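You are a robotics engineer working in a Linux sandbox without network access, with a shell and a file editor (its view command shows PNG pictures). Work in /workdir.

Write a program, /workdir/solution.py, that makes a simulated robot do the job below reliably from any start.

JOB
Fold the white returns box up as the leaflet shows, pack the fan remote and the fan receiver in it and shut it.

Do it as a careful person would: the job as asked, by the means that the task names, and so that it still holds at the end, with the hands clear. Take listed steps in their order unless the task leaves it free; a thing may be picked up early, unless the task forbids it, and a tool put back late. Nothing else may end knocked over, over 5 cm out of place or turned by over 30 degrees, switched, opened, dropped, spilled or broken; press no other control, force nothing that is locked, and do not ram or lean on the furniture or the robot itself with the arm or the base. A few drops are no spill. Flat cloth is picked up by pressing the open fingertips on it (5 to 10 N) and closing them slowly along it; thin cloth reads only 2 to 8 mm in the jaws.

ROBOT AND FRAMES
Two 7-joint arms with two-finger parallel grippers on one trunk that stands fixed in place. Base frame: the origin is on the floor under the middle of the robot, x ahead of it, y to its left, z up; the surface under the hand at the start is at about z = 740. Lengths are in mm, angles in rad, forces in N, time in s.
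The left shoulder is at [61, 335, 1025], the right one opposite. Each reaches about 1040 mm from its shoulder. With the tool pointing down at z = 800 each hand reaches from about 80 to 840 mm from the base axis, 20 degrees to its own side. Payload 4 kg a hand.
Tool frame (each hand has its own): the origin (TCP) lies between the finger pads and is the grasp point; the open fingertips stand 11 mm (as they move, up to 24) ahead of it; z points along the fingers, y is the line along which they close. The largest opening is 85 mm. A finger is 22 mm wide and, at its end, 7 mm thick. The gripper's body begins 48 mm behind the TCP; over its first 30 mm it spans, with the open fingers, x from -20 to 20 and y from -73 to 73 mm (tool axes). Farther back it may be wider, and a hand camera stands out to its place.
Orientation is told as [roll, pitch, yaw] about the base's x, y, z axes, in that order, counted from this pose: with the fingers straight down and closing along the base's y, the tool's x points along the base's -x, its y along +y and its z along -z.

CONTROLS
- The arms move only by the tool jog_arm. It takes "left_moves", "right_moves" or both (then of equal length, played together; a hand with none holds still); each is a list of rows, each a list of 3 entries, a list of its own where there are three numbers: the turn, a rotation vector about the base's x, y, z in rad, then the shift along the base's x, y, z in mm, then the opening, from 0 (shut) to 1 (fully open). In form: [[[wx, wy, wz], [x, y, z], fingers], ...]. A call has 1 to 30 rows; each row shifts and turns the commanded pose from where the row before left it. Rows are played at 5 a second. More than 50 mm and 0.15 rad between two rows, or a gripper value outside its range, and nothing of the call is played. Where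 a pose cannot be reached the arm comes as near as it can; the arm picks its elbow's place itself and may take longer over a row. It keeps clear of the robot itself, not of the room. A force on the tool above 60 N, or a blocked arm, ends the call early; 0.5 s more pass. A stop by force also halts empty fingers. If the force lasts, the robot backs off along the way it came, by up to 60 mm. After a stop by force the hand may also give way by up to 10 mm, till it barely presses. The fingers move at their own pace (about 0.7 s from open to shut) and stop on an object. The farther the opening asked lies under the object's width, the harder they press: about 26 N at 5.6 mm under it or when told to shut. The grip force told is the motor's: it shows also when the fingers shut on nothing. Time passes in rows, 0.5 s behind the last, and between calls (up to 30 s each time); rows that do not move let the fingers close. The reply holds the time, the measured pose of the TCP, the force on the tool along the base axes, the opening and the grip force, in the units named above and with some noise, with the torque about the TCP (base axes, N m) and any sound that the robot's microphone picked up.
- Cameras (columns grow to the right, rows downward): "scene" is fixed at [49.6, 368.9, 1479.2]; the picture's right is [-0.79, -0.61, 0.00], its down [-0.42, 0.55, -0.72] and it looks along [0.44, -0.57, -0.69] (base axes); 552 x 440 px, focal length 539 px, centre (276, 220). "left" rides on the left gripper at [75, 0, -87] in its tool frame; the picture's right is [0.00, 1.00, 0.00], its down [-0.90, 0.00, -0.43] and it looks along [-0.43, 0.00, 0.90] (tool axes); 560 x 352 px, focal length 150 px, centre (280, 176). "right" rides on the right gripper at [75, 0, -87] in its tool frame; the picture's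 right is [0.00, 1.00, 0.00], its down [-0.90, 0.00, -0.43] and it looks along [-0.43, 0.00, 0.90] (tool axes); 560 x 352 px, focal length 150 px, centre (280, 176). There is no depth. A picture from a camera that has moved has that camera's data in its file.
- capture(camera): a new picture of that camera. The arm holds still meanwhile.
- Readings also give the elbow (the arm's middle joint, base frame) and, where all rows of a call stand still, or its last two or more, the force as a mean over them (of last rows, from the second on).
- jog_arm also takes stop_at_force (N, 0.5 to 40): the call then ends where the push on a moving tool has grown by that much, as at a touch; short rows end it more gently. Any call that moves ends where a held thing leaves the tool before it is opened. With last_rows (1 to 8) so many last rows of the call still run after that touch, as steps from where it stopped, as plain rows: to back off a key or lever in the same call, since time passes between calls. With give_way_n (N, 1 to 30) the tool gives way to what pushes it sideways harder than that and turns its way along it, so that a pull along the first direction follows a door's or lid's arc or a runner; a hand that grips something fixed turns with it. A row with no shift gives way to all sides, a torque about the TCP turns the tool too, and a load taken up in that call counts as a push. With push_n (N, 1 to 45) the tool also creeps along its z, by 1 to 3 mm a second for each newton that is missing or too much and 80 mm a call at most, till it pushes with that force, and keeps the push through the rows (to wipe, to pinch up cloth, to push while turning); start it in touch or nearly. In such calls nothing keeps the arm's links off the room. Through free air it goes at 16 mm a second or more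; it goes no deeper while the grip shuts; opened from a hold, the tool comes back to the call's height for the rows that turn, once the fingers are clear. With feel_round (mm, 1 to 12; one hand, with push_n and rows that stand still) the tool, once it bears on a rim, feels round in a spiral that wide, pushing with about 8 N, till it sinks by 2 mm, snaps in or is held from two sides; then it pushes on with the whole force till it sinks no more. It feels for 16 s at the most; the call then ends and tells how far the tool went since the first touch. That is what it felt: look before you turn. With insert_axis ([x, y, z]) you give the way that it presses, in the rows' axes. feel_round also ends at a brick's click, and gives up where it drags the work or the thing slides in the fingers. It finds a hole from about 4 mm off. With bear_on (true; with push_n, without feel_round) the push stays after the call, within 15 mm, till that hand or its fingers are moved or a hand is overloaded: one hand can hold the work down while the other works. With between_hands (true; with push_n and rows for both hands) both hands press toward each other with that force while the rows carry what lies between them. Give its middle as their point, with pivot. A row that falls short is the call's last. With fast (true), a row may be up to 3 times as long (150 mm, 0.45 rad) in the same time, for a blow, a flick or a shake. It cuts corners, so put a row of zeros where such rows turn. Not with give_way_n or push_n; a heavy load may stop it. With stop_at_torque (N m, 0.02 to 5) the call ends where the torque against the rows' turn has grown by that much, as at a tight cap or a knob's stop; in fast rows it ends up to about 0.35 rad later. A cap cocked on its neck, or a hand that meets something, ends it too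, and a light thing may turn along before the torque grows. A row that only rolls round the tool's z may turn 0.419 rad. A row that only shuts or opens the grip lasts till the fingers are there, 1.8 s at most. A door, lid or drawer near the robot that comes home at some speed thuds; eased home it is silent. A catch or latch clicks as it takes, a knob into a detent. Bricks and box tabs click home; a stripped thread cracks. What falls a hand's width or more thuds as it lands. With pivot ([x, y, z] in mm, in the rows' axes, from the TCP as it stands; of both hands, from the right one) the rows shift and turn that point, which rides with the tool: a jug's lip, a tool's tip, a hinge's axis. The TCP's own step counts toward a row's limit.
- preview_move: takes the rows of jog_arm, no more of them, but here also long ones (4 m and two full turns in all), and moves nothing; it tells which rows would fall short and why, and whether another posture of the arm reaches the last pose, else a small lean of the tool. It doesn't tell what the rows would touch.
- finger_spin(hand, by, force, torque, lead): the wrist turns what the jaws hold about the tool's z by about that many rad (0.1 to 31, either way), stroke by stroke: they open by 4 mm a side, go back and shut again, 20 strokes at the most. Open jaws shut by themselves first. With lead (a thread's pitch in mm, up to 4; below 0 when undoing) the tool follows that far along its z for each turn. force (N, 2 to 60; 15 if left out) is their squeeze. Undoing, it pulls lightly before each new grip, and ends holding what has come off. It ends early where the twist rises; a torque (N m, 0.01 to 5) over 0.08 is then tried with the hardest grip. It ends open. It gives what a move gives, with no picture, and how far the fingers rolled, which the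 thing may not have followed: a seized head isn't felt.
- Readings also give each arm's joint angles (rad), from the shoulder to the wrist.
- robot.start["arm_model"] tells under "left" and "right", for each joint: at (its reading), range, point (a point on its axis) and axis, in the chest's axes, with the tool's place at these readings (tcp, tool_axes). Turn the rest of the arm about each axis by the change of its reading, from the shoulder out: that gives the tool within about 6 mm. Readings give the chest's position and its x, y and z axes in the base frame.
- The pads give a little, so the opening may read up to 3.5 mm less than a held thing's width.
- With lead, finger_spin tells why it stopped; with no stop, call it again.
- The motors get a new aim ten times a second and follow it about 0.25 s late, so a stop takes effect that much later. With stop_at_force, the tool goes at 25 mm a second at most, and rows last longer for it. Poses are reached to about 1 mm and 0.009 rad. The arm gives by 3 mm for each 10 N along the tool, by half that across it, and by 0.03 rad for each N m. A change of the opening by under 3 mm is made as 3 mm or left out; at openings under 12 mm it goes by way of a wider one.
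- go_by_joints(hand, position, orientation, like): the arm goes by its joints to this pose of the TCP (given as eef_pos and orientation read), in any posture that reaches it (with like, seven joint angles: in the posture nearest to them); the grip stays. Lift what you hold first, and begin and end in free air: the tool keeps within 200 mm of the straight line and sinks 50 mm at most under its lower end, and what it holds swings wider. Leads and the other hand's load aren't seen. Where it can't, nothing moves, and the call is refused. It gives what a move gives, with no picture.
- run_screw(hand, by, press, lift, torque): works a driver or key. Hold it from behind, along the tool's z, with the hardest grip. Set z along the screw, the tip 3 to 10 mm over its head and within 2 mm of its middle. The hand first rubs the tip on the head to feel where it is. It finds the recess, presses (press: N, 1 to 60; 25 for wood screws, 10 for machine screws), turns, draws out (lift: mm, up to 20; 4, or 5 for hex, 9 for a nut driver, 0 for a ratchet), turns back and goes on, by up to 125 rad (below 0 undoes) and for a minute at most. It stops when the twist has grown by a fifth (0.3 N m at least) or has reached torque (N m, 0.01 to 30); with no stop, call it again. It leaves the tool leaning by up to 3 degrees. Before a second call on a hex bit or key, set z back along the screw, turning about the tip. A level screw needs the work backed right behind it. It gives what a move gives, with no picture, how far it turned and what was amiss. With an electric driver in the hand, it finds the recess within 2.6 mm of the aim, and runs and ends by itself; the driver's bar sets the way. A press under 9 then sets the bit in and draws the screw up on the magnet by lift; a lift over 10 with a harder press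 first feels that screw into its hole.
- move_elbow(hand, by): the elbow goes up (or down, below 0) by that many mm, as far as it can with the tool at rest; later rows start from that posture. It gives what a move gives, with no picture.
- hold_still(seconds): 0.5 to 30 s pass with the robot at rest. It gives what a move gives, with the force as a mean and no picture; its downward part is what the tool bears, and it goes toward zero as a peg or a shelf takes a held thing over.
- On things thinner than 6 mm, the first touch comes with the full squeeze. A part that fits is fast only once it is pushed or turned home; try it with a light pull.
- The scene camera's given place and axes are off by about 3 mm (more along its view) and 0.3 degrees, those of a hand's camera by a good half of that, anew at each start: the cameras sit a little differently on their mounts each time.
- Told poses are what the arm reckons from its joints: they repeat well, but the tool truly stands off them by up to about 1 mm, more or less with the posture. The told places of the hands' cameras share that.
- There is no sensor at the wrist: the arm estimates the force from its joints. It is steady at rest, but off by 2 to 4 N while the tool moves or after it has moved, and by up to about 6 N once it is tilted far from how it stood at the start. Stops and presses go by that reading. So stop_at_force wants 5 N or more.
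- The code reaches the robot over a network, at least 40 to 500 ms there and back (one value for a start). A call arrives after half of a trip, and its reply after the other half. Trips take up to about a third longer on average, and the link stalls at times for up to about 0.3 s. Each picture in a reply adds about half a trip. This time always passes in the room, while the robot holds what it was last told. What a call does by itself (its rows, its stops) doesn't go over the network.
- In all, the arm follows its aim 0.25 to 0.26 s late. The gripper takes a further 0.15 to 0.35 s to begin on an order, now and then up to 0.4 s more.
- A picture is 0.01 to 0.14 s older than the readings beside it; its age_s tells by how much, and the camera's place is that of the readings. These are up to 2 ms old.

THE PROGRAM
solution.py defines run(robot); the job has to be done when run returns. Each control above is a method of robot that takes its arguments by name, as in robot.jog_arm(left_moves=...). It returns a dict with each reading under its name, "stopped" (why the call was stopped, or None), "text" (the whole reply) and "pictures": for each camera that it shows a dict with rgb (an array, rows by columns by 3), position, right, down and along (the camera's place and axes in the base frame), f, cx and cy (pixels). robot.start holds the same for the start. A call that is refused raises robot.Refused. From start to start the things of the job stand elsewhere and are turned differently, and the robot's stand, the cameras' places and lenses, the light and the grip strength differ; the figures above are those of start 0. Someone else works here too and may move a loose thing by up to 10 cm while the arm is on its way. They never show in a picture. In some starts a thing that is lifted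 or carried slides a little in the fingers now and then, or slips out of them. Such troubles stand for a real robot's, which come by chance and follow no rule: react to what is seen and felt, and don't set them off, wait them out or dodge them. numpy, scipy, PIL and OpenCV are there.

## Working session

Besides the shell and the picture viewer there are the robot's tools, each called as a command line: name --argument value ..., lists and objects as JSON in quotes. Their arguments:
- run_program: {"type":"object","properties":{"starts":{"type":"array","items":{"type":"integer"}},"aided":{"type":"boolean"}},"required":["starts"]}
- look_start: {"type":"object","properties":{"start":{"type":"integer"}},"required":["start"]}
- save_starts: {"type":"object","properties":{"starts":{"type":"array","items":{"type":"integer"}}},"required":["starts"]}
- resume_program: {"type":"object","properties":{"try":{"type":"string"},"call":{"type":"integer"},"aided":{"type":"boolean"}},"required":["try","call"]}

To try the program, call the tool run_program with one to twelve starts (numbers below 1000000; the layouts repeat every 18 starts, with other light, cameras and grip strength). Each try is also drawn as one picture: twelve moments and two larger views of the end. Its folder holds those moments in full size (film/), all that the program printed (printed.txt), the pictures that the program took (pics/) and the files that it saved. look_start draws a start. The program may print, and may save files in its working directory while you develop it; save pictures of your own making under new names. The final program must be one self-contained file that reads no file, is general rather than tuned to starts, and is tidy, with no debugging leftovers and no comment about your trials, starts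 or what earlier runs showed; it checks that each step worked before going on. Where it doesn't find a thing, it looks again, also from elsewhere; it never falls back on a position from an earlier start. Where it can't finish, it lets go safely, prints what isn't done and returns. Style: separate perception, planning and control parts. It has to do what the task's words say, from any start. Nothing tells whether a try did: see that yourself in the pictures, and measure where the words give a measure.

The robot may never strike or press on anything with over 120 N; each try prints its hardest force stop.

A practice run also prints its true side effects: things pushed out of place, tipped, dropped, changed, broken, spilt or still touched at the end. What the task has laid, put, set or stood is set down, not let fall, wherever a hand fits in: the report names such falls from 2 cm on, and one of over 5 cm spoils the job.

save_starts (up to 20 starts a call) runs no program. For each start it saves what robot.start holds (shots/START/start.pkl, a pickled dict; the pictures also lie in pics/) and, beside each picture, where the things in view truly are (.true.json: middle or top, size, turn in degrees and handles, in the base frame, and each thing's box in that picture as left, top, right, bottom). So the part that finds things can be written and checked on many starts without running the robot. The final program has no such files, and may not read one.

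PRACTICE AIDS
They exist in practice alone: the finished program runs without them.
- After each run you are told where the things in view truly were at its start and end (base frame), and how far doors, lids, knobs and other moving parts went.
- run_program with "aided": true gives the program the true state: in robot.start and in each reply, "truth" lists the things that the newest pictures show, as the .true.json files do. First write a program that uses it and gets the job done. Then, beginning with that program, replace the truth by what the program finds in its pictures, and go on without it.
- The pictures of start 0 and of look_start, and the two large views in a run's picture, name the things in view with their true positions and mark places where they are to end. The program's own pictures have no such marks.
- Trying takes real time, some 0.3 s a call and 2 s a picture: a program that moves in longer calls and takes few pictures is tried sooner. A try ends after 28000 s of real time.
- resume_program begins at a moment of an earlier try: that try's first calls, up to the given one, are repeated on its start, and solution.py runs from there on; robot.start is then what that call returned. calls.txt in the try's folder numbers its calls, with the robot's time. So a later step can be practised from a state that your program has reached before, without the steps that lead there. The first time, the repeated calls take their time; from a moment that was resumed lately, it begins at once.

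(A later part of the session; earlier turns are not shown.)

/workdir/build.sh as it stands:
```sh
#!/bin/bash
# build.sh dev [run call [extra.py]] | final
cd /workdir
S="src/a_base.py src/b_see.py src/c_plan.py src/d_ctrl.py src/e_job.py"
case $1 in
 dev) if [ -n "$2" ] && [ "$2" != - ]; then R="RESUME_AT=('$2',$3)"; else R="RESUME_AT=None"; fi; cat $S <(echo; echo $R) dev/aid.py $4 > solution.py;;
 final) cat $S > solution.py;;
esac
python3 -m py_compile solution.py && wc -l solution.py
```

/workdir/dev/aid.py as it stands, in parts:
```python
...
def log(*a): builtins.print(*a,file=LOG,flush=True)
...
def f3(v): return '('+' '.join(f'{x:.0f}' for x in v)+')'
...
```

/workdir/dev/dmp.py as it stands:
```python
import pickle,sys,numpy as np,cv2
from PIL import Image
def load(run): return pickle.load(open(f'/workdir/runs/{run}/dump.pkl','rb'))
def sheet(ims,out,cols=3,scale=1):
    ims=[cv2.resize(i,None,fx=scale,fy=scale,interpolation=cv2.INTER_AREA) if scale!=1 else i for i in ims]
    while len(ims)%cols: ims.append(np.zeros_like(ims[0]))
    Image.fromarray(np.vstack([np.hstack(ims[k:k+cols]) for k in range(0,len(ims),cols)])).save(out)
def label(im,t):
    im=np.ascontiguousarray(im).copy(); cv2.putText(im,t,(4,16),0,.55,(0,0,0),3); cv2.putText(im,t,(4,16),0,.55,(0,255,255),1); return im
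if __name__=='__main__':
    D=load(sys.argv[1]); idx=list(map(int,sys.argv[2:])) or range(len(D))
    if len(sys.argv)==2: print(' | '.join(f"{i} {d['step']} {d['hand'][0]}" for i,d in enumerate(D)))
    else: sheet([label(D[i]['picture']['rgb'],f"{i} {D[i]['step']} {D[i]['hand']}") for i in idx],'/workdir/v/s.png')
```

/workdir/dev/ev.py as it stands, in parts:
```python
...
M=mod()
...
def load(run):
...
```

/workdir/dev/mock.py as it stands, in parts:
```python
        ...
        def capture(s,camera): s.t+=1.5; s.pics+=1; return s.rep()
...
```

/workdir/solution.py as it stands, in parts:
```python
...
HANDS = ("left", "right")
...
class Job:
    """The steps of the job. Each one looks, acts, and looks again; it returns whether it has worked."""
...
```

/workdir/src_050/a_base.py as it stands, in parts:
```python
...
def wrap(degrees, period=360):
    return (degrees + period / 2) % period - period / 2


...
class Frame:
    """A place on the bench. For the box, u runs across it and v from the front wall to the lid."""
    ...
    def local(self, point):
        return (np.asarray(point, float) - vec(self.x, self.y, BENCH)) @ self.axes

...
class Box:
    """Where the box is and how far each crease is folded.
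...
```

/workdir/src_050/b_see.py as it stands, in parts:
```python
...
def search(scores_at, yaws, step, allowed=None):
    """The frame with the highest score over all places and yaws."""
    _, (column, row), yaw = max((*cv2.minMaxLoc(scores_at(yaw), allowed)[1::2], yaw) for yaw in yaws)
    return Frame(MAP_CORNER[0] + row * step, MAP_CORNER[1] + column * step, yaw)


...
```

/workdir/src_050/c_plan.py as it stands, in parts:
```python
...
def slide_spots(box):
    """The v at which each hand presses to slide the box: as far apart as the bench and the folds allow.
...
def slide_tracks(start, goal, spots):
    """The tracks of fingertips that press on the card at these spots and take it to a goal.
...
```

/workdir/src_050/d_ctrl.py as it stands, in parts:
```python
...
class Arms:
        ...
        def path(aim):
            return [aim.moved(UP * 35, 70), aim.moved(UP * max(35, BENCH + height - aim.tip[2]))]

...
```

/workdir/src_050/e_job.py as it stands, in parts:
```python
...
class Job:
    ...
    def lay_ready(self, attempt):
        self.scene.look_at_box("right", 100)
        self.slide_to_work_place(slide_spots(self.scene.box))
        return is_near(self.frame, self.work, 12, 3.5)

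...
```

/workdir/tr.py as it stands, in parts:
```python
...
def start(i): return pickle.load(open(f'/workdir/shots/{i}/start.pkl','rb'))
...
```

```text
start 106: the program ran to its end; ended at 497 s after 224 calls; force stops 0; side effects: none; picture: runs/050_start106/film.png
truly, at the start (base frame, mm): white returns box middle [421.0, -76.0, 741.0], turned 164.0 degrees; fan remote middle [515.0, 131.0, 748.0], turned -104.0 degrees; white returns box inside top [421.0, -77.0, 743.0], turned 164.0 degrees; fan receiver middle [423.0, 253.0, 749.0], turned 15.0 degrees; white returns box back wall middle [392.0, -175.0, 741.0], turned to -0.0 degrees (shut 90.0, open 0.0); white returns box left back ear middle [501.0, -206.0, 741.0], turned to 0.0 degrees (shut 90.0, open 0.0); white returns box left side middle [530.0, -108.0, 741.0], turned to -0.0 degrees (shut 90.0, open 0.0); white returns box lid middle [365.0, -269.0, 741.0], turned to -0.0 degrees (shut 90.0, open 0.0); white returns box right back ear middle [284.0, -142.0, 741.0], turned to 0.0 degrees (shut 90.0, open 0.0); white returns box left lid wing middle [462.0, -301.0, 741.0], turned to 0.0 degrees (shut 90.0, open 0.0); white returns box right side middle [313.0, -44.0, 741.0], turned to -0.0 degrees (shut 90.0, open 0.0); white returns box front wall middle [450.0, 23.0, 741.0], turned to -0.0 degrees (shut 90.0, open 0.0); white returns box left front ear middle [559.0, -9.0, 741.0], turned to -0.0 degrees (shut 90.0, open 0.0); white returns box inner wall middle [467.0, 80.0, 741.0], turned to -0.0 degrees (shut 90.0, open 0.0); white returns box right lid wing middle [266.0, -243.0, 741.0], turned to 0.0 degrees (shut 90.0, open 0.0); white returns box wall top middle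 [459.0, 52.0, 741.0], turned to -0.0 degrees (shut 90.0, open 0.0)
truly, at the end (base frame, mm): white returns box wall top middle [483.0, 79.0, 795.0], turned to 84.0 degrees (shut 90.0, open 0.0); white returns box front wall middle [483.0, 82.0, 768.0], turned to 89.5 degrees (shut 90.0, open 0.0); white returns box lid flap middle [483.0, 70.0, 773.0], turned to 87.8 degrees (shut 90.0, open 0.0); white returns box inner wall middle [483.0, 75.0, 769.0], turned to 95.1 degrees (shut 90.0, open 0.0); white returns box back wall middle [483.0, -72.0, 768.0], turned to 87.8 degrees (shut 90.0, open 0.0); white returns box left front ear middle [541.0, 78.0, 768.0], turned to 89.6 degrees (shut 90.0, open 0.0); white returns box lid middle [483.0, -2.0, 795.0], turned to 92.0 degrees (shut 90.0, open 0.0); white returns box right lid wing middle [401.0, 2.0, 774.0], turned to 89.0 degrees (shut 90.0, open 0.0); white returns box right side middle [396.0, 5.0, 768.0], turned to 89.3 degrees (shut 90.0, open 0.0); white returns box left lid wing middle [565.0, 1.0, 774.0], turned to 89.9 degrees (shut 90.0, open 0.0); white returns box left side middle [570.0, 5.0, 768.0], turned to 89.3 degrees (shut 90.0, open 0.0); box leaflet middle [849.0, -189.0, 873.0], turned -85.0 degrees
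truly, parts that move: white returns box back wall turns from 90 (shut) to 0 (open) degrees: -0 at the start, -0 to 90.5 on the way, 87.8 at the end; white returns box left back ear turns from 90 (shut) to 0 (open) degrees: 0 at the start, -8.8 to 172 on the way, 89.5 at the end; white returns box left side turns from 90 (shut) to 0 (open) degrees: -0 at the start, -0 to 138.9 on the way, 89.3 at the end; white returns box lid turns from 90 (shut) to 0 (open) degrees: -0 at the start, -0 to 92 on the way, 92 at the end; white returns box right back ear turns from 90 (shut) to 0 (open) degrees: 0 at the start, -12.8 to 172 on the way, 89.5 at the end; white returns box left lid wing turns from 90 (shut) to 0 (open) degrees: 0 at the start, 0 to 164.5 on the way, 89.9 at the end; white returns box right side turns from 90 (shut) to 0 (open) degrees: -0 at the start, -0 to 140.8 on the way, 89.3 at the end; white returns box front wall turns from 90 (shut) to 0 (open) degrees: -0 at the start, -0 to 90.7 on the way, 89.5 at the end
The box is folded, packed and shut.

start 107: the program ran to its end; ended at 671 s after 247 calls; force stops 0; side effects: none; picture: runs/050_start107/film.png
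truly, at the start (base frame, mm): white returns box middle [487.0, -76.0, 741.0], turned 122.0 degrees; fan remote middle [471.0, 224.0, 748.0], turned 179.0 degrees; white returns box inside top [486.0, -76.0, 743.0], turned 122.0 degrees; fan receiver middle [586.0, 247.0, 749.0], turned -79.0 degrees; white returns box back wall middle [399.0, -130.0, 741.0], turned to -0.0 degrees (shut 90.0, open 0.0); white returns box right side middle [428.0, 21.0, 741.0], turned to 0.0 degrees (shut 90.0, open 0.0); white returns box right back ear middle [341.0, -33.0, 741.0], turned to 0.0 degrees (shut 90.0, open 0.0); white returns box left side middle [546.0, -172.0, 741.0], turned to -0.0 degrees (shut 90.0, open 0.0); white returns box left back ear middle [459.0, -226.0, 741.0], turned to 0.0 degrees (shut 90.0, open 0.0); white returns box front wall middle [575.0, -21.0, 741.0], turned to -0.0 degrees (shut 90.0, open 0.0); white returns box lid middle [316.0, -181.0, 741.0], turned to -0.0 degrees (shut 90.0, open 0.0); white returns box wall top middle [601.0, -6.0, 741.0], turned to -0.0 degrees (shut 90.0, open 0.0); white returns box right front ear middle [515.0, 74.0, 741.0], turned to -0.0 degrees (shut 90.0, open 0.0); white returns box left front ear middle [634.0, -118.0, 741.0], turned to -0.0 degrees (shut 90.0, open 0.0); white returns box right lid wing middle [259.0, -96.0, 741.0], turned to 0.0 degrees (shut 90.0, open 0.0); white returns box inner wall middle [626.0, 10.0, 741.0], turned to -0.0 degrees (shut 90.0, open 0.0)
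truly, at the end (base frame, mm): white returns box wall top middle [484.0, 88.0, 795.0], turned to 83.9 degrees (shut 90.0, open 0.0); white returns box front wall middle [484.0, 91.0, 768.0], turned to 89.5 degrees (shut 90.0, open 0.0); white returns box lid flap middle [484.0, 79.0, 773.0], turned to 87.5 degrees (shut 90.0, open 0.0); white returns box inner wall middle [484.0, 84.0, 769.0], turned to 95.3 degrees (shut 90.0, open 0.0); white returns box back wall middle [484.0, -64.0, 768.0], turned to 87.6 degrees (shut 90.0, open 0.0); white returns box lid middle [484.0, 7.0, 795.0], turned to 92.2 degrees (shut 90.0, open 0.0); white returns box right lid wing middle [402.0, 11.0, 774.0], turned to 90.7 degrees (shut 90.0, open 0.0); white returns box right side middle [397.0, 14.0, 768.0], turned to 89.3 degrees (shut 90.0, open 0.0); white returns box left lid wing middle [565.0, 10.0, 774.0], turned to 91.8 degrees (shut 90.0, open 0.0); white returns box left side middle [571.0, 14.0, 768.0], turned to 89.3 degrees (shut 90.0, open 0.0); box leaflet middle [811.0, -249.0, 873.0], turned -103.0 degrees
truly, parts that move: white returns box back wall turns from 90 (shut) to 0 (open) degrees: -0 at the start, -0 to 90.5 on the way, 87.6 at the end; white returns box right side turns from 90 (shut) to 0 (open) degrees: 0 at the start, 0 to 140.6 on the way, 89.3 at the end; white returns box right back ear turns from 90 (shut) to 0 (open) degrees: 0 at the start, -12.3 to 172 on the way, 89.6 at the end; white returns box left side turns from 90 (shut) to 0 (open) degrees: -0 at the start, -0 to 139.6 on the way, 89.3 at the end; white returns box left back ear turns from 90 (shut) to 0 (open) degrees: 0 at the start, -10.3 to 172 on the way, 89.5 at the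 end; white returns box front wall turns from 90 (shut) to 0 (open) degrees: -0 at the start, -0 to 91 on the way, 89.5 at the end; white returns box lid turns from 90 (shut) to 0 (open) degrees: -0 at the start, -0 to 92.2 on the way, 92.2 at the end; white returns box wall top turns from 90 (shut) to 0 (open) degrees: -0 at the start, -0.1 to 85 on the way, 83.9 at the end
The box is folded, packed and shut.

start 108: the program ran to its end; ended at 502 s after 231 calls; force stops 1, the hardest at 60 N; side effects: none; picture: runs/050_start108/film.png
truly, at the start (base frame, mm): white returns box middle [525.0, -221.0, 741.0], turned 139.0 degrees; fan remote middle [618.0, 20.0, 748.0], turned 68.0 degrees; white returns box inside top [524.0, -222.0, 743.0], turned 139.0 degrees; fan receiver middle [406.0, 103.0, 749.0], turned 107.0 degrees; white returns box left lid wing middle [469.0, -443.0, 741.0], turned to 0.0 degrees (shut 90.0, open 0.0); white returns box left back ear middle [544.0, -372.0, 741.0], turned to 0.0 degrees (shut 90.0, open 0.0); white returns box back wall middle [458.0, -299.0, 741.0], turned to -0.0 degrees (shut 90.0, open 0.0); white returns box lid middle [394.0, -374.0, 741.0], turned to 0.0 degrees (shut 90.0, open 0.0); white returns box left side middle [611.0, -295.0, 741.0], turned to -0.0 degrees (shut 90.0, open 0.0); white returns box lid flap middle [333.0, -444.0, 741.0], turned to 0.0 degrees (shut 90.0, open 0.0); white returns box right lid wing middle [314.0, -309.0, 741.0], turned to 0.0 degrees (shut 90.0, open 0.0); white returns box right back ear middle [372.0, -225.0, 741.0], turned to 0.0 degrees (shut 90.0, open 0.0); white returns box right front ear middle [506.0, -69.0, 741.0], turned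 to -0.0 degrees (shut 90.0, open 0.0); white returns box right side middle [439.0, -147.0, 741.0], turned to -0.0 degrees (shut 90.0, open 0.0); white returns box inner wall middle [631.0, -98.0, 741.0], turned to -0.0 degrees (shut 90.0, open 0.0); white returns box left front ear middle [678.0, -217.0, 741.0], turned to -0.0 degrees (shut 90.0, open 0.0)
truly, at the end (base frame, mm): white returns box wall top middle [478.0, 86.0, 795.0], turned to 87.0 degrees (shut 90.0, open 0.0); white returns box front wall middle [478.0, 90.0, 768.0], turned to 89.5 degrees (shut 90.0, open 0.0); white returns box lid flap middle [478.0, 78.0, 773.0], turned to 87.9 degrees (shut 90.0, open 0.0); white returns box inner wall middle [478.0, 83.0, 769.0], turned to 92.2 degrees (shut 90.0, open 0.0); white returns box back wall middle [479.0, -65.0, 768.0], turned to 88.0 degrees (shut 90.0, open 0.0); white returns box left front ear middle [536.0, 86.0, 768.0], turned to 89.6 degrees (shut 90.0, open 0.0); white returns box lid middle [479.0, 6.0, 795.0], turned to 91.8 degrees (shut 90.0, open 0.0); white returns box right lid wing middle [397.0, 9.0, 774.0], turned to 90.2 degrees (shut 90.0, open 0.0); white returns box right side middle [392.0, 13.0, 768.0], turned to 89.3 degrees (shut 90.0, open 0.0); white returns box left lid wing middle [560.0, 10.0, 774.0], turned to 90.2 degrees (shut 90.0, open 0.0); white returns box left side middle [565.0, 13.0, 768.0], turned to 89.3 degrees (shut 90.0, open 0.0); box leaflet middle [848.0, -297.0, 873.0], turned -94.0 degrees
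truly, parts that move: white returns box left lid wing turns from 90 (shut) to 0 (open) degrees: 0 at the start, 0 to 165.2 on the way, 90.2 at the end; white returns box left back ear turns from 90 (shut) to 0 (open) degrees: 0 at the start, -9.3 to 172 on the way, 89.5 at the end; white returns box back wall turns from 90 (shut) to 0 (open) degrees: -0 at the start, -0 to 90.5 on the way, 88 at the end; white returns box lid turns from 90 (shut) to 0 (open) degrees: 0 at the start, 0 to 91.8 on the way, 91.8 at the end; white returns box left side turns from 90 (shut) to 0 (open) degrees: -0 at the start, -0 to 139.1 on the way, 89.3 at the end; white returns box lid flap turns from 90 (shut) to 0 (open) degrees: 0 at the start, 0 to 106.1 on the way, 87.9 at the end; white returns box right lid wing turns from 90 (shut) to 0 (open) degrees: 0 at the start, 0 to 166.4 on the way, 90.2 at the end; white returns box right back ear turns from 90 (shut) to 0 (open) degrees: 0 at the start, -12.4 to 172 on the way, 89.5 at the end
The box is folded, packed and shut.

start 109: the program ran to its end; ended at 551 s after 241 calls; force stops 0; side effects: none; picture: runs/050_start109/film.png
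truly, at the start (base frame, mm): white returns box middle [534.0, -244.0, 741.0], turned 145.0 degrees; fan remote middle [580.0, 7.0, 748.0], turned -75.0 degrees; white returns box inside top [533.0, -246.0, 743.0], turned 145.0 degrees; fan receiver middle [406.0, 124.0, 749.0], turned -163.0 degrees; white returns box lid middle [420.0, -410.0, 741.0], turned to 0.0 degrees (shut 90.0, open 0.0); white returns box left lid wing middle [502.0, -471.0, 741.0], turned to 0.0 degrees (shut 90.0, open 0.0); white returns box back wall middle [475.0, -330.0, 741.0], turned to -0.0 degrees (shut 90.0, open 0.0); white returns box left back ear middle [569.0, -393.0, 741.0], turned to 0.0 degrees (shut 90.0, open 0.0); white returns box right front ear middle [498.0, -96.0, 741.0], turned to -0.0 degrees (shut 90.0, open 0.0); white returns box lid flap middle [367.0, -487.0, 741.0], turned to 0.0 degrees (shut 90.0, open 0.0); white returns box right lid wing middle [333.0, -355.0, 741.0], turned to 0.0 degrees (shut 90.0, open 0.0); white returns box right back ear middle [382.0, -265.0, 741.0], turned to 0.0 degrees (shut 90.0, open 0.0); white returns box left side middle [627.0, -309.0, 741.0], turned to -0.0 degrees (shut 90.0, open 0.0); white returns box inner wall middle [626.0, -110.0, 741.0], turned to -0.0 degrees (shut 90.0, open 0.0); white returns box right side middle [440.0, -180.0, 741.0], turned to -0.0 degrees (shut 90.0, open 0.0); white returns box wall top middle [609.0, -135.0, 741.0], turned to -0.0 degrees (shut 90.0, open 0.0)
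truly, at the end (base frame, mm): white returns box middle [479.0, 14.0, 741.0], turned -179.0 degrees; white returns box wall top middle [479.0, 87.0, 795.0], turned to 84.5 degrees (shut 90.0, open 0.0); white returns box lid flap middle [479.0, 79.0, 774.0], turned to 87.9 degrees (shut 90.0, open 0.0); white returns box front wall middle [479.0, 91.0, 768.0], turned to 89.5 degrees (shut 90.0, open 0.0); white returns box inner wall middle [479.0, 84.0, 769.0], turned to 94.7 degrees (shut 90.0, open 0.0); white returns box back wall middle [480.0, -64.0, 768.0], turned to 87.6 degrees (shut 90.0, open 0.0); white returns box lid middle [480.0, 7.0, 795.0], turned to 91.8 degrees (shut 90.0, open 0.0); white returns box right side middle [393.0, 13.0, 768.0], turned to 89.2 degrees (shut 90.0, open 0.0); white returns box left lid wing middle [562.0, 11.0, 775.0], turned to 89.7 degrees (shut 90.0, open 0.0); white returns box left side middle [566.0, 15.0, 768.0], turned to 89.2 degrees (shut 90.0, open 0.0)
truly, parts that move: white returns box lid turns from 90 (shut) to 0 (open) degrees: 0 at the start, 0 to 91.8 on the way, 91.8 at the end; white returns box left lid wing turns from 90 (shut) to 0 (open) degrees: 0 at the start, 0 to 163.5 on the way, 89.7 at the end; white returns box back wall turns from 90 (shut) to 0 (open) degrees: -0 at the start, -0 to 90.5 on the way, 87.6 at the end; white returns box left back ear turns from 90 (shut) to 0 (open) degrees: 0 at the start, -10.4 to 172 on the way, 89.5 at the end; white returns box right front ear turns from 90 (shut) to 0 (open) degrees: -0 at the start, -11.5 to 172 on the way, 89.6 at the end; white returns box lid flap turns from 90 (shut) to 0 (open) degrees: 0 at the start, 0 to 106.1 on the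 way, 87.9 at the end; white returns box right lid wing turns from 90 (shut) to 0 (open) degrees: 0 at the start, 0 to 165 on the way, 96.3 at the end; white returns box right back ear turns from 90 (shut) to 0 (open) degrees: 0 at the start, -11.5 to 172 on the way, 89.4 at the end
The box is folded, packed and shut.
```

```bash
cd /workdir; ls runs/050_start108 runs/050_start108/pics | head -30; head -5 runs/050_start108/calls.txt | cut -c1-250; grep -n -i "stop" runs/050_start*/calls.txt | grep -v stop_at_force | cut -c1-260 | head -20
python3 - <<'EOF'
import sys,glob; sys.path.insert(0,'/workdir/dev')
from dmp import *
ims=[]
for n in range(100,110):
    P=sorted(glob.glob(f'/workdir/runs/050_start{n}/pics/*left*.png'))
    for p in P[-2:]:
        ims.append(label(np.array(Image.open(p).convert('RGB'))[10:240,130:530],f'{n} '+p.split('/')[-1][:4]))
sheet(ims,'/workdir/v/s.png',4,0.9)
EOF
```

```text
runs/050_start108:
calls.txt
film
film.png
pics
printed.txt
solution.py

runs/050_start108/pics:
000_left.json
000_left.png
000_right.json
000_right.png
000_scene.json
000_scene.png
003_left.json
003_left.png
004_right.json
004_right.png
007_left.json
007_left.png
009_left.json
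009_left.png
021_left.json
021_left.png
023_left.json
023_left.png
026_left.json
026_left.png
037_left.json
1 5.2 s jog_arm
2 5.3 s capture
3 5.5 s capture
4 11.3 s jog_arm
5 11.4 s capture
```

View /workdir/v/s.png

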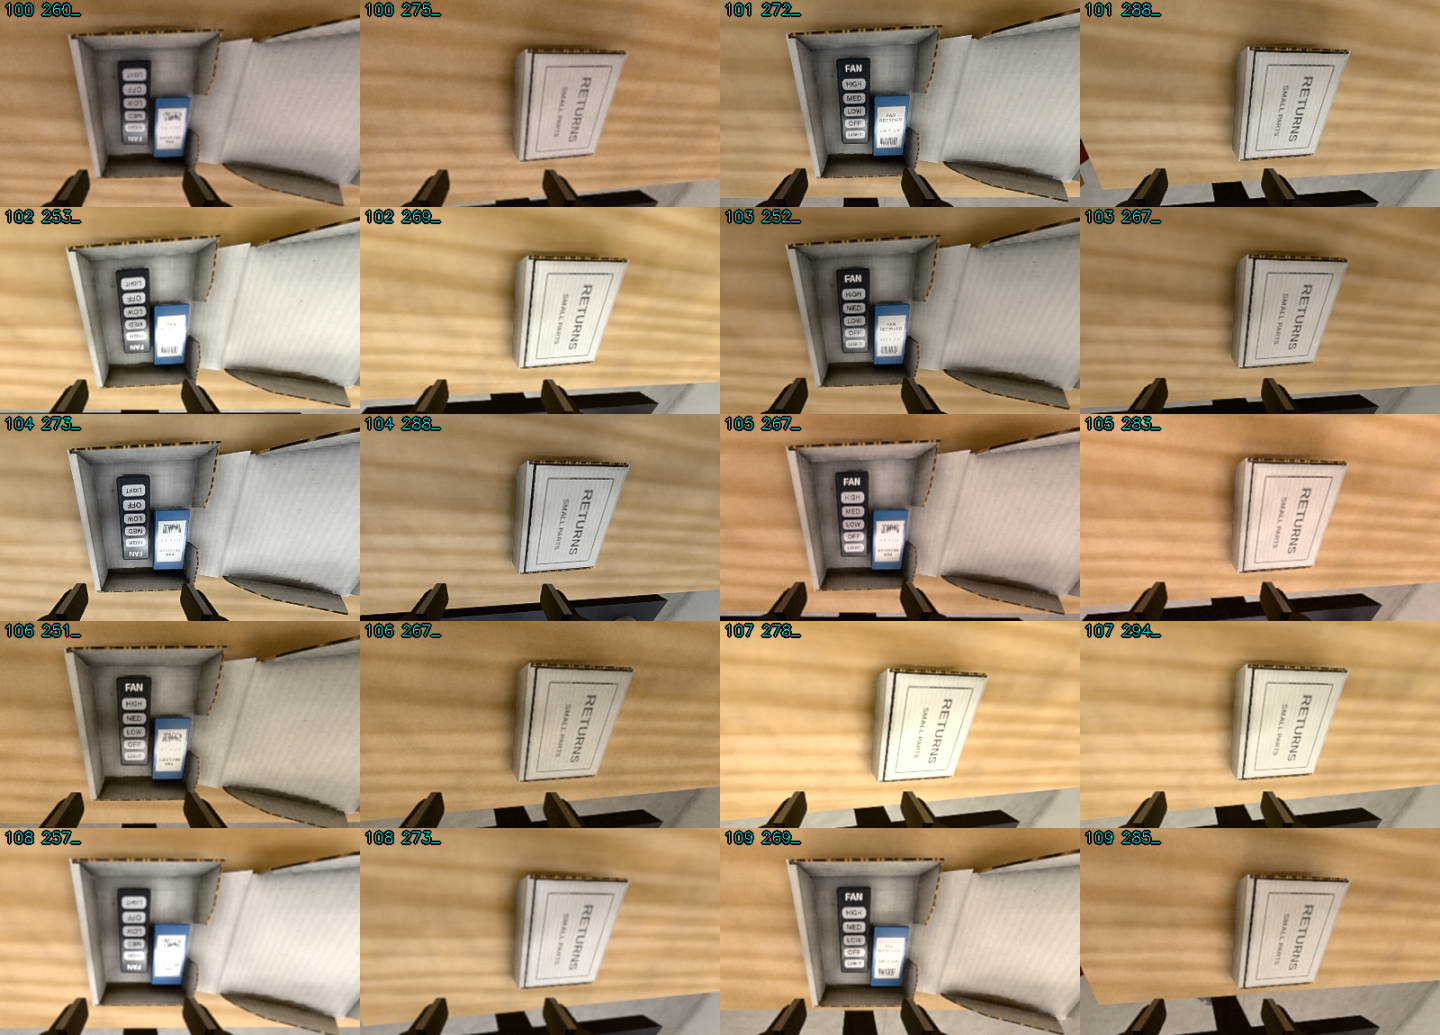

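```bash
cd /workdir && python3 - <<'EOF'
import glob,os,re
for n in range(100,110):
    L=[l.split() for l in open(f'runs/050_start{n}/calls.txt')]
    P=sorted(glob.glob(f'runs/050_start{n}/pics/*.png'))[3:]
    caps=[(int(l[0]),float(l[1])) for l in L if l[3]=='capture']
    prev=0; out=[]
    for (c,t),p in zip(caps,P):
        out.append(f"{os.path.basename(p)[4]}{c-prev-1}"); prev=c
    print(n,len(caps),' '.join(out))
EOF
python3 -c "
import json;print(json.load(open('/workdir/runs/050_start108/pics/003_left.json')).keys())"; awk '{print $4}' runs/050_start108/calls.txt | sort | uniq -c; grep -h -v "jog_arm$\|capture$\|hold_still$" runs/050_start10*/calls.txt | head
```

```text
100 44 l1 r0 l1 l1 l8 l1 l1 l8 r1 r5 r1 r5 r1 r3 r8 r8 r4 r4 l2 l3 l4 l4 l4 l4 l9 l22 r2 r3 r7 r2 r3 r8 r8 r5 l3 l1 l1 l8 l1 l1 l1 l8 l1 l13
101 48 l1 r0 l1 l1 l8 l1 l1 l8 r1 r5 r1 r5 r1 r3 r8 r8 r4 r4 l2 l3 l4 l4 l4 l4 l9 l21 r2 r3 r7 r2 r3 r8 r8 r5 l3 l1 l1 l5 l1 l1 l1 l8 l1 l1 l1 l8 l1 l13
102 42 l1 r0 l1 l1 l8 l1 l1 l8 r1 r5 r1 r3 r8 r8 r4 r4 l2 l3 l4 l4 l4 l4 l9 l23 r2 r3 r7 r2 r3 r8 r8 r5 l3 l1 l1 l8 l1 l1 l1 l8 l1 l13
103 42 l1 r0 l1 l1 l8 l1 l1 l8 r1 r5 r1 r3 r8 r8 r4 r4 l2 l3 l4 l4 l4 l4 l9 l22 r2 r3 r7 r2 r3 r8 r8 r5 l3 l1 l1 l8 l1 l1 l1 l8 l1 l13
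104 48 l1 r0 l1 l1 l8 l1 l1 l8 r1 r5 r1 r5 r1 r3 r8 r8 r4 r4 l2 l3 l4 l4 l4 l4 l9 l19 r2 r3 r7 r2 r3 r8 r8 r5 l3 l1 l1 l5 l1 l1 l1 l8 l1 l1 l1 l8 l1 l13
105 46 l1 r0 l1 l1 l8 l1 l1 l8 r1 r5 r1 r3 r8 r8 r4 r4 l2 l3 l4 l4 l4 l4 l9 l21 r2 r3 r7 r2 r3 r8 r8 r5 l3 l1 l1 l8 l1 l1 l1 l5 l1 l1 l1 l8 l1 l13
106 42 l1 r0 l1 l1 l8 l1 l1 l8 r1 r5 r1 r3 r8 r8 r4 r4 l2 l3 l4 l4 l4 l4 l9 l21 r2 r3 r7 r2 r3 r8 r8 r5 l3 l1 l1 l8 l1 l1 l1 l8 l1 l13
107 45 l1 r0 l1 l1 l8 l1 l1 l8 r1 r5 r1 r5 r1 r3 r8 r8 r4 r4 l2 l3 l4 l4 l4 l4 l9 l22 r2 r3 r7 r2 r3 r8 r8 r5 l3 l1 l1 l8 l1 l1 l1 l8 l1 l13 l13
108 43 l1 r0 l1 l1 l8 l1 l1 l8 r1 r5 r5 r1 r3 r8 r8 r4 r4 l2 l3 l4 l4 l4 l4 l9 l22 r2 r3 r7 r2 r3 r8 r8 r5 l3 l1 l1 l8 l1 l1 l1 l8 l1 l13
109 45 l1 r0 l1 l1 l8 l1 l1 l8 r1 r5 r1 r5 r1 r3 r8 r8 r4 r4 l2 l3 l4 l4 l4 l4 l9 l21 r2 r3 r7 r2 r3 r8 r8 r8 r5 l3 l1 l1 l8 l1 l1 l1 l8 l1 l13
dict_keys(['position', 'right', 'down', 'along', 'f', 'cx', 'cy', 'age_s'])
     43 capture
      9 hold_still
    179 jog_arm
```

```bash
cd /workdir && python3 - <<'EOF'
import sys,glob; sys.path.insert(0,'/workdir/dev')
from dmp import *
ims=[]
for n,idx in ((101,(35,36,38,39)),(104,(35,36,38,39)),(105,(37,38,41,42)),(107,(42,)),(108,(8,9,10))):
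    P=sorted(glob.glob(f'/workdir/runs/050_start{n}/pics/*.png'))[3:]
    for i in idx:
        ims.append(label(np.array(Image.open(P[i]).convert('RGB'))[0:260,40:520],f'{n} '+P[i].split('/')[-1][:5]))
sheet(ims,'/workdir/v/s.png',4,0.8)
EOF
```

```text
(no output)
```

View /workdir/v/s.png

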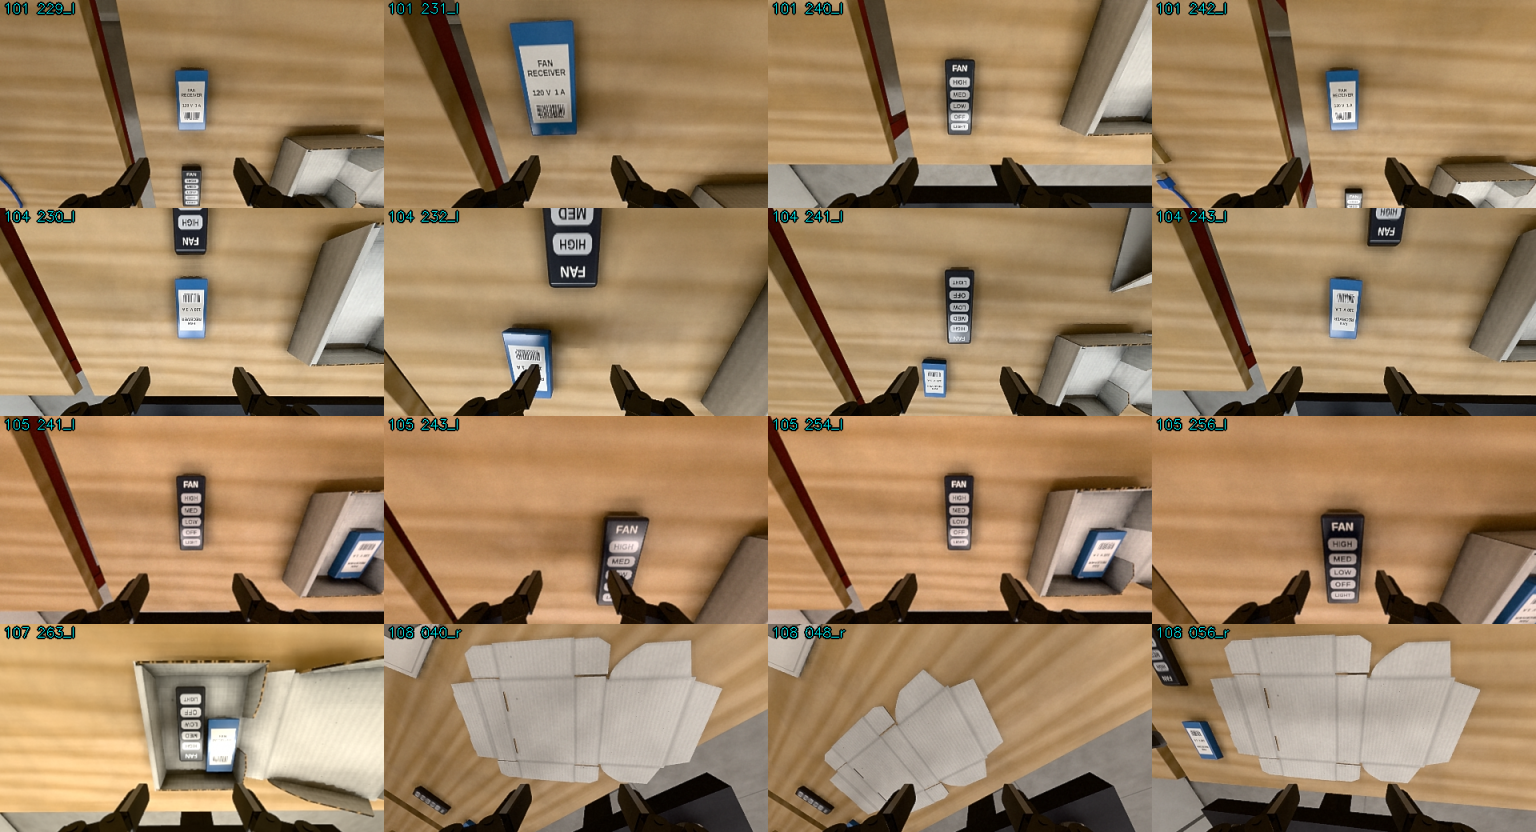

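```bash
cd /workdir && cp solution.py final_050.py && sed -n 32,48p runs/050_start108/calls.txt | tr '\n' ';' && cat > dev/x5.py <<'EOF'
_st=Job.steps
Job.steps=lambda s:_st(s)[:3]
_slide=slide_card
def slide_card(arms,tracks):
    for h,t in tracks.items(): log('   track',h,[f3(p.tip) for p in t])
    try: _slide(arms,tracks)
    except StepFailed:
        log(arms.reading['text'][:1500]); raise
    finally: log('   joints',[arms.reading[h+'_joint angles'] for h in HANDS])
EOF
./build.sh dev - - dev/x5.py
```

```text
32 61.8 s jog_arm;33 67.5 s jog_arm;34 69.5 s jog_arm;35 71.5 s jog_arm;36 73.7 s jog_arm;37 73.8 s capture;38 78.2 s jog_arm;39 80.9 s jog_arm;40 83.1 s jog_arm;41 84.5 s jog_arm;42 86.7 s jog_arm;43 86.8 s capture;44 88.5 s jog_arm;45 88.6 s capture;46 91.2 s jog_arm;47 92.5 s jog_arm;48 94.0 s jog_arm;1800 solution.py
```

run_program --starts '[108]' --aided true

```text
start 108: the program ran to its end; ended at 87 s after 45 calls; force stops 0; side effects: none; picture: runs/051_start108/film.png
truly, at the start (base frame, mm): white returns box middle [525.0, -221.0, 741.0], turned 139.0 degrees; fan remote middle [618.0, 20.0, 748.0], turned 68.0 degrees; white returns box inside top [524.0, -222.0, 743.0], turned 139.0 degrees; fan receiver middle [406.0, 103.0, 749.0], turned 107.0 degrees; white returns box left lid wing middle [469.0, -443.0, 741.0], turned to 0.0 degrees (shut 90.0, open 0.0); white returns box left back ear middle [544.0, -372.0, 741.0], turned to 0.0 degrees (shut 90.0, open 0.0); white returns box back wall middle [458.0, -299.0, 741.0], turned to -0.0 degrees (shut 90.0, open 0.0); white returns box lid middle [394.0, -374.0, 741.0], turned to 0.0 degrees (shut 90.0, open 0.0); white returns box left side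 middle [611.0, -295.0, 741.0], turned to -0.0 degrees (shut 90.0, open 0.0); white returns box lid flap middle [333.0, -444.0, 741.0], turned to 0.0 degrees (shut 90.0, open 0.0); white returns box right lid wing middle [314.0, -309.0, 741.0], turned to 0.0 degrees (shut 90.0, open 0.0); white returns box right back ear middle [372.0, -225.0, 741.0], turned to 0.0 degrees (shut 90.0, open 0.0); white returns box right front ear middle [506.0, -69.0, 741.0], turned to -0.0 degrees (shut 90.0, open 0.0); white returns box right side middle [439.0, -147.0, 741.0], turned to -0.0 degrees (shut 90.0, open 0.0); white returns box inner wall middle [631.0, -98.0, 741.0], turned to -0.0 degrees (shut 90.0, open 0.0); white returns box left front ear middle [678.0, -217.0, 741.0], turned to -0.0 degrees (shut 90.0, open 0.0)
truly, at the end (base frame, mm): white returns box middle [479.0, 11.0, 742.0], turned 178.0 degrees; fan remote middle [610.0, 280.0, 748.0], turned 90.0 degrees; white returns box inside top [479.0, 10.0, 743.0], turned 178.0 degrees; fan receiver middle [430.0, 280.0, 749.0], turned 90.0 degrees; white returns box inner wall middle [484.0, 174.0, 741.0], turned to 0.0 degrees (shut 90.0, open 0.0); white returns box wall top middle [483.0, 144.0, 742.0], turned to -0.0 degrees (shut 90.0, open 0.0); white returns box front wall middle [482.0, 115.0, 742.0], turned to -0.0 degrees (shut 90.0, open 0.0); white returns box back wall middle [476.0, -92.0, 742.0], turned to 0.0 degrees (shut 90.0, open 0.0); white returns box right front ear middle [369.0, 117.0, 742.0], turned to 0.0 degrees (shut 90.0, open 0.0); white returns box right back ear middle [363.0, -88.0, 742.0], turned to 0.0 degrees (shut 90.0, open 0.0); white returns box lid middle [473.0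, -190.0, 741.0], turned to -0.0 degrees (shut 90.0, open 0.0); white returns box left front ear middle [595.0, 111.0, 742.0], turned to 0.0 degrees (shut 90.0, open 0.0); white returns box right lid wing middle [371.0, -190.0, 742.0], turned to 0.1 degrees (shut 90.0, open 0.0); white returns box right side middle [366.0, 15.0, 742.0], turned to 0.0 degrees (shut 90.0, open 0.0); white returns box left back ear middle [589.0, -94.0, 742.0], turned to 0.0 degrees (shut 90.0, open 0.0); white returns box left lid wing middle [575.0, -196.0, 742.0], turned to 0.1 degrees (shut 90.0, open 0.0)
truly, parts that move: white returns box left lid wing turns from 90 (shut) to 0 (open) degrees: 0 at the start, 0 to 0.1 on the way, 0.1 at the end; white returns box left back ear turns from 90 (shut) to 0 (open) degrees: 0 at the start, 0 to 0 on the way, 0 at the end; white returns box back wall turns from 90 (shut) to 0 (open) degrees: -0 at the start, -0 to -0 on the way, 0 at the end; white returns box lid turns from 90 (shut) to 0 (open) degrees: 0 at the start, 0 to 0 on the way, -0 at the end; white returns box left side turns from 90 (shut) to 0 (open) degrees: -0 at the start, -0 to -0 on the way, 0 at the end; white returns box lid flap turns from 90 (shut) to 0 (open) degrees: 0 at the start, 0 to 0.2 on the way, 0 at the end; white returns box right lid wing turns from 90 (shut) to 0 (open) degrees: 0 at the start, 0 to 0.1 on the way, 0.1 at the end; white returns box right back ear turns from 90 (shut) to 0 (open) degrees: 0 at the start, 0 to 0 on the way, 0 at the end
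retry lay_ready  0 # 37
The box is folded, packed and shut.
real 350 angles B=0 FRONT=-0 WT=-0 IW=0 BW=0 LID=-0 FLAP=0 FS=0 FW=0 FBE=0 FFE=0 NS=0 NW=0 NBE=0 NFE=0
```

```bash
cd /workdir && cp final_050.py solution.py; awk '/STEP lay_ready  try0/,0' runs/051_start108/log.txt | cut -c1-220; sed -n 28,36p runs/050_start108/calls.txt | tr '\n' ';'; echo; sed -n 28,37p runs/051_start108/calls.txt | tr '\n' ';'; grep -l "STOP" runs/04[0-4]_start*/log.txt | while read f; do echo $f $(grep -A2 STOP $f | grep -v FAIL | cut -c1-110 | tr '\n' ' '); done | grep -v "held thing" | cut -c1-330
```

```text
STEP lay_ready  try0 #29 t53
   #30 t57 go 
   [8] box 523.9 -220.7 139.6 m0.80  | err -1.2 0.3 0.3  (0.3s)
   track left ['(635 -90 733)', '(595 -51 733)', '(551 -18 733)', '(505 9 733)', '(458 28 733)', '(454 120 733)', '(451 213 733)']
   track right ['(359 -415 738)', '(385 -421 738)', '(415 -422 738)', '(446 -417 737)', '(479 -405 733)', '(481 -315 733)', '(483 -225 733)']
   #32 t61 go 
   #33 t67 slide_card l:e(2 -7 7) F(-0 -8 13) r:e(3 -5 9) F(-2 -8 18) 
   #34 t69 lift 
   joints [[0.175, 0.389, -0.159, 1.838, 0.08, 0.915, -0.37], [0.771, 0.515, 0.78, 1.77, -0.421, 1.026, 0.162]]
   #35 t70 go 
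   #36 t72 go 
   [9] box 469.8 5.4 179.1 m0.09  | err -38.0 5.7 8.4  (0.6s)
   [9] box 507.6 -0.7 170.8 m0.88  | err -0.2 -0.4 0.1  (0.7s)
  -> False
STEP lay_ready  try1 #37 t72
   #38 t75 go 
   [10] box 506.7 -0.8 171.0 m0.86  | err -1.1 -0.6 0.3  (0.3s)
   track left ['(534 169 733)', '(516 171 733)', '(498 173 733)', '(481 174 733)', '(463 175 733)', '(461 180 733)', '(460 184 733)']
   track right ['(460 -292 740)', '(463 -292 740)', '(467 -292 740)', '(470 -292 740)', '(473 -291 733)', '(473 -286 733)', '(474 -282 733)']
   #40 t78 go 
   #41 t81 slide_card l:e(6 -5 9) F(4 -7 15) r:e(-0 -5 9) F(-6 -7 22) 
   #42 t83 lift 
   joints [[0.243, 0.422, -0.148, 1.782, 0.08, 0.939, -0.428], [0.672, 0.475, 0.796, 1.836, -0.403, 0.993, 0.291]]
   #43 t85 go 
   #44 t87 go 
   [11] box 477.9 10.7 178.6 m0.86  | err -1.1 -0.6 0.3  (0.4s)
  -> True
28 53.6 s jog_arm;29 53.7 s capture;30 57.6 s jog_arm;31 57.7 s capture;32 61.8 s jog_arm;33 67.5 s jog_arm;34 69.5 s jog_arm;35 71.5 s jog_arm;36 73.7 s jog_arm;
28 52.7 s jog_arm;29 52.8 s capture;30 56.6 s jog_arm;31 56.7 s capture;32 60.8 s jog_arm;33 66.8 s jog_arm;34 68.9 s jog_arm;35 70.3 s jog_arm;36 72.1 s jog_arm;37 72.2 s capture;
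```

```bash
cd /workdir && cat > solution.py <<'EOF'
def run(robot):
    print(robot.start.get("stopped")); print(robot.start.get("text","")[:1400])
    robot.capture(camera="scene"); robot.capture(camera="left"); robot.capture(camera="right")
EOF
```

```text
(no output)
```

resume_program --try "050_start108" --call 33

```text
start 108: the program ran to its end; ended at 68 s after 3 calls; force stops 1, the hardest at 60 N; side effects: returns box lid is still touched; picture: runs/052_start108/film.png
truly, at the start (base frame, mm): white returns box middle [525.0, -221.0, 741.0], turned 139.0 degrees; fan remote middle [618.0, 20.0, 748.0], turned 68.0 degrees; white returns box inside top [524.0, -222.0, 743.0], turned 139.0 degrees; fan receiver middle [406.0, 103.0, 749.0], turned 107.0 degrees; white returns box left lid wing middle [469.0, -443.0, 741.0], turned to 0.0 degrees (shut 90.0, open 0.0); white returns box left back ear middle [544.0, -372.0, 741.0], turned to 0.0 degrees (shut 90.0, open 0.0); white returns box back wall middle [458.0, -299.0, 741.0], turned to -0.0 degrees (shut 90.0, open 0.0); white returns box lid middle [394.0, -374.0, 741.0], turned to 0.0 degrees (shut 90.0, open 0.0); white returns box left side middle [611.0, -295.0, 741.0], turned to -0.0 degrees (shut 90.0, open 0.0); white returns box lid flap middle [333.0, -444.0, 741.0], turned to 0.0 degrees (shut 90.0, open 0.0); white returns box right lid wing middle [314.0, -309.0, 741.0], turned to 0.0 degrees (shut 90.0, open 0.0); white returns box right back ear middle [372.0, -225.0, 741.0], turned to 0.0 degrees (shut 90.0, open 0.0); white returns box right front ear middle [506.0, -69.0, 741.0], turned to -0.0 degrees (shut 90.0, open 0.0); white returns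 box right side middle [439.0, -147.0, 741.0], turned to -0.0 degrees (shut 90.0, open 0.0); white returns box inner wall middle [631.0, -98.0, 741.0], turned to -0.0 degrees (shut 90.0, open 0.0); white returns box left front ear middle [678.0, -217.0, 741.0], turned to -0.0 degrees (shut 90.0, open 0.0)
truly, at the end (base frame, mm): white returns box middle [505.0, -29.0, 742.0], turned 171.0 degrees; fan remote middle [610.0, 281.0, 748.0], turned 90.0 degrees; white returns box inside top [505.0, -31.0, 743.0], turned 171.0 degrees; fan receiver middle [431.0, 280.0, 749.0], turned 90.0 degrees; white returns box lid middle [474.0, -228.0, 741.0], turned to 0.0 degrees (shut 90.0, open 0.0); white returns box lid flap middle [460.0, -320.0, 742.0], turned to 0.1 degrees (shut 90.0, open 0.0); white returns box inner wall middle [530.0, 131.0, 742.0], turned to 0.0 degrees (shut 90.0, open 0.0); white returns box left lid wing middle [575.0, -247.0, 742.0], turned to 0.1 degrees (shut 90.0, open 0.0); white returns box right front ear middle [409.0, 89.0, 742.0], turned to 0.0 degrees (shut 90.0, open 0.0); white returns box wall top middle [526.0, 102.0, 742.0], turned to -0.0 degrees (shut 90.0, open 0.0); white returns box front wall middle [521.0, 73.0, 742.0], turned to 0.0 degrees (shut 90.0, open 0.0); white returns box right lid wing middle [373.0, -216.0, 742.0], turned to 0.2 degrees (shut 90.0, open 0.0); white returns box back wall middle [489.0, -131.0, 742.0], turned to -0.0 degrees (shut 90.0, open 0.0); white returns box left back ear middle [601.0, -148.0, 742.0], turned to 0.0 degrees (shut 90.0, open 0.0); white returns box right back ear middle [378.0, -113.0, 742.0], turned to 0.0 degrees (shut 90.0, open 0.0); white returns box right side middle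 [393.0, -12.0, 742.0], turned to 0.0 degrees (shut 90.0, open 0.0)
truly, parts that move: white returns box left lid wing turns from 90 (shut) to 0 (open) degrees: 0 at the start, 0 to 0.1 on the way, 0.1 at the end; white returns box left back ear turns from 90 (shut) to 0 (open) degrees: 0 at the start, 0 to 0 on the way, 0 at the end; white returns box back wall turns from 90 (shut) to 0 (open) degrees: -0 at the start, -0 to -0 on the way, -0 at the end; white returns box lid turns from 90 (shut) to 0 (open) degrees: 0 at the start, 0 to 0 on the way, 0 at the end; white returns box left side turns from 90 (shut) to 0 (open) degrees: -0 at the start, -0 to -0 on the way, -0 at the end; white returns box lid flap turns from 90 (shut) to 0 (open) degrees: 0 at the start, 0 to 0.1 on the way, 0.1 at the end; white returns box right lid wing turns from 90 (shut) to 0 (open) degrees: 0 at the start, 0 to 0.2 on the way, 0.2 at the end; white returns box right back ear turns from 90 (shut) to 0 (open) degrees: 0 at the start, 0 to 0 on the way, 0 at the end
stopped in row 26 (left hand): the force on the tool passed its limit at 60 N (the readings are from after the stop); the commanded pose is now the measured one
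time: 67.5
left_eef_pos: [454.7, 174.9, 764.2]
left_orientation: [0.011, -0.005, 3.14]
left_ft_force: [1.0, 0.3, -2.1]
left_ft_torque: [-0.04, 0.11, -0.13]
left_width: 0.0
left_gripper_force: 25.7
left_joint angles: [0.283, 0.703, -0.115, 1.929, 0.127, 0.518, -0.48]
left_elbow: [322.0, 259.9, 1346.0]
right_eef_pos: [485.4, -262.1, 766.8]
right_orientation: [0.013, 0.003, 3.135]
right_ft_force: [-1.6, 1.5, 0.6]
right_ft_torque: [-0.25, -0.25, -0.16]
right_width: 0.0
right_gripper_force: 25.8
right_joint angles: [0.564, 0.763, 0.595, 1.927, -0.665, 0.653, 0.44]
right_elbow: [310.9, -179.0, 1327.1]
left joints allow a turn about the tool's z of: [4.538, -3.665]
right joints allow a turn about the tool's z of: [4.014, -4.189]
chest position: [0.0, 0.0, 1024.8]
chest axes: [[1.0, 0.0002, 0.0001], [-0.0002, 1.0, -0.0001], [-0.0001, 0.0001, 1.0]]
stops so far: 1, the hardest at 60 N
stopped in row 26 (left hand): the force on the tool passed its limit at 60 N (the readings are from after the stop); the commanded pose is now the measured one
```

```bash
cd /workdir && cp final_050.py solution.py; cat > dev/v24.py <<'EOF'
import sys,re,glob; sys.path.insert(0,'/workdir/dev')
from ev import M
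import numpy as np
seen=set()
for f in sorted(glob.glob('/workdir/runs/04[1-3]_start*/log.txt'))[::-1]:
    n=int(f.split('start')[1].split('/')[0])%18
    s=open(f).read(); w=re.search(r'work Frame\(x=([\d.]+), y=(\d+)',s)
    if n in seen or not w: continue
    seen.add(n); work=M.Frame(float(w[1]),float(w[2]),180); out=f'{n:2} '
    for blk in re.findall(r'STEP lay_ready.*?  ->',s,re.S):
        B=[M.Frame(*map(float,m)) for m in re.findall(r'\] box ([-\d.]+) ([-\d.]+) ([-\d.]+)',blk)]
        if len(B)<2: continue
        a,b=B[0],B[-1]; sp=M.slide_spots(M.Box(a)); T=M.slide_tracks(a,work,sp)
        out+=f'| turn {M.wrap(180-a.yaw):3.0f} d({work.x-a.x:4.0f},{work.y-a.y:4.0f}) '+' '.join(f"{h[0]}{sp[h]}>({b.local(T[h][-1].tip)[0]:.0f},{b.local(T[h][-1].tip)[1]:.0f})" for h in T)+' '
    print(out)
EOF
python3 dev/v24.py | sort -n
```

```text
 0 | turn  40 d( -55, 230) l-172>(93,-203) r255>(-10,223) | turn   9 d( -39,  13) l-172>(21,-174) r295>(-2,291) 
 1 | turn  34 d( -62, 257) l-172>(68,-205) r295>(-7,264) | turn   5 d( -30,   7) l-172>(17,-173) r295>(2,292) 
 2 | turn   1 d(  45, 258) l-172>(-7,-214) r295>(-1,253) 
 4 | turn -22 d(  -8, 286) l-172>(-16,-225) r295>(9,246) | turn  -1 d(   8,  19) l-172>(-1,-176) r295>(1,290) 
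 7 | turn  11 d( -30, 259) l-172>(20,-212) r295>(-2,255) | turn   2 d(  -8,  10) l-172>(4,-175) r295>(2,291) 
 9 | turn  14 d(  75, 345) l-172>(2,-223) r160>(-4,110) | turn  -0 d(  -7,  12) l-172>(2,-176) r295>(3,291) 
10 | turn  38 d( -10, 207) l-172>(74,-196) r160>(-7,134) | turn  10 d( -26,   6) l-172>(19,-174) r295>(-6,293) 
11 | turn   1 d(  24, 347) l-172>(3,-230) r295>(-1,237) | turn   0 d(  -4,  19) l-172>(3,-176) r295>(2,290) 
12 | turn -13 d(  17, 159) l-172>(-14,-194) r295>(9,274) 
13 | turn  -9 d(  16, 190) l-172>(-5,-201) r295>(7,266) 
15 | turn  11 d( -24, 228) l-172>(18,-209) r295>(-3,259) | turn   1 d(  -6,  10) l-172>(4,-174) r295>(0,291) 
16 | turn  16 d(  49,  88) l-172>(34,-189) r215>(-13,199) | turn   5 d( -18,   6) l-172>(11,-173) r295>(-1,292) 
```

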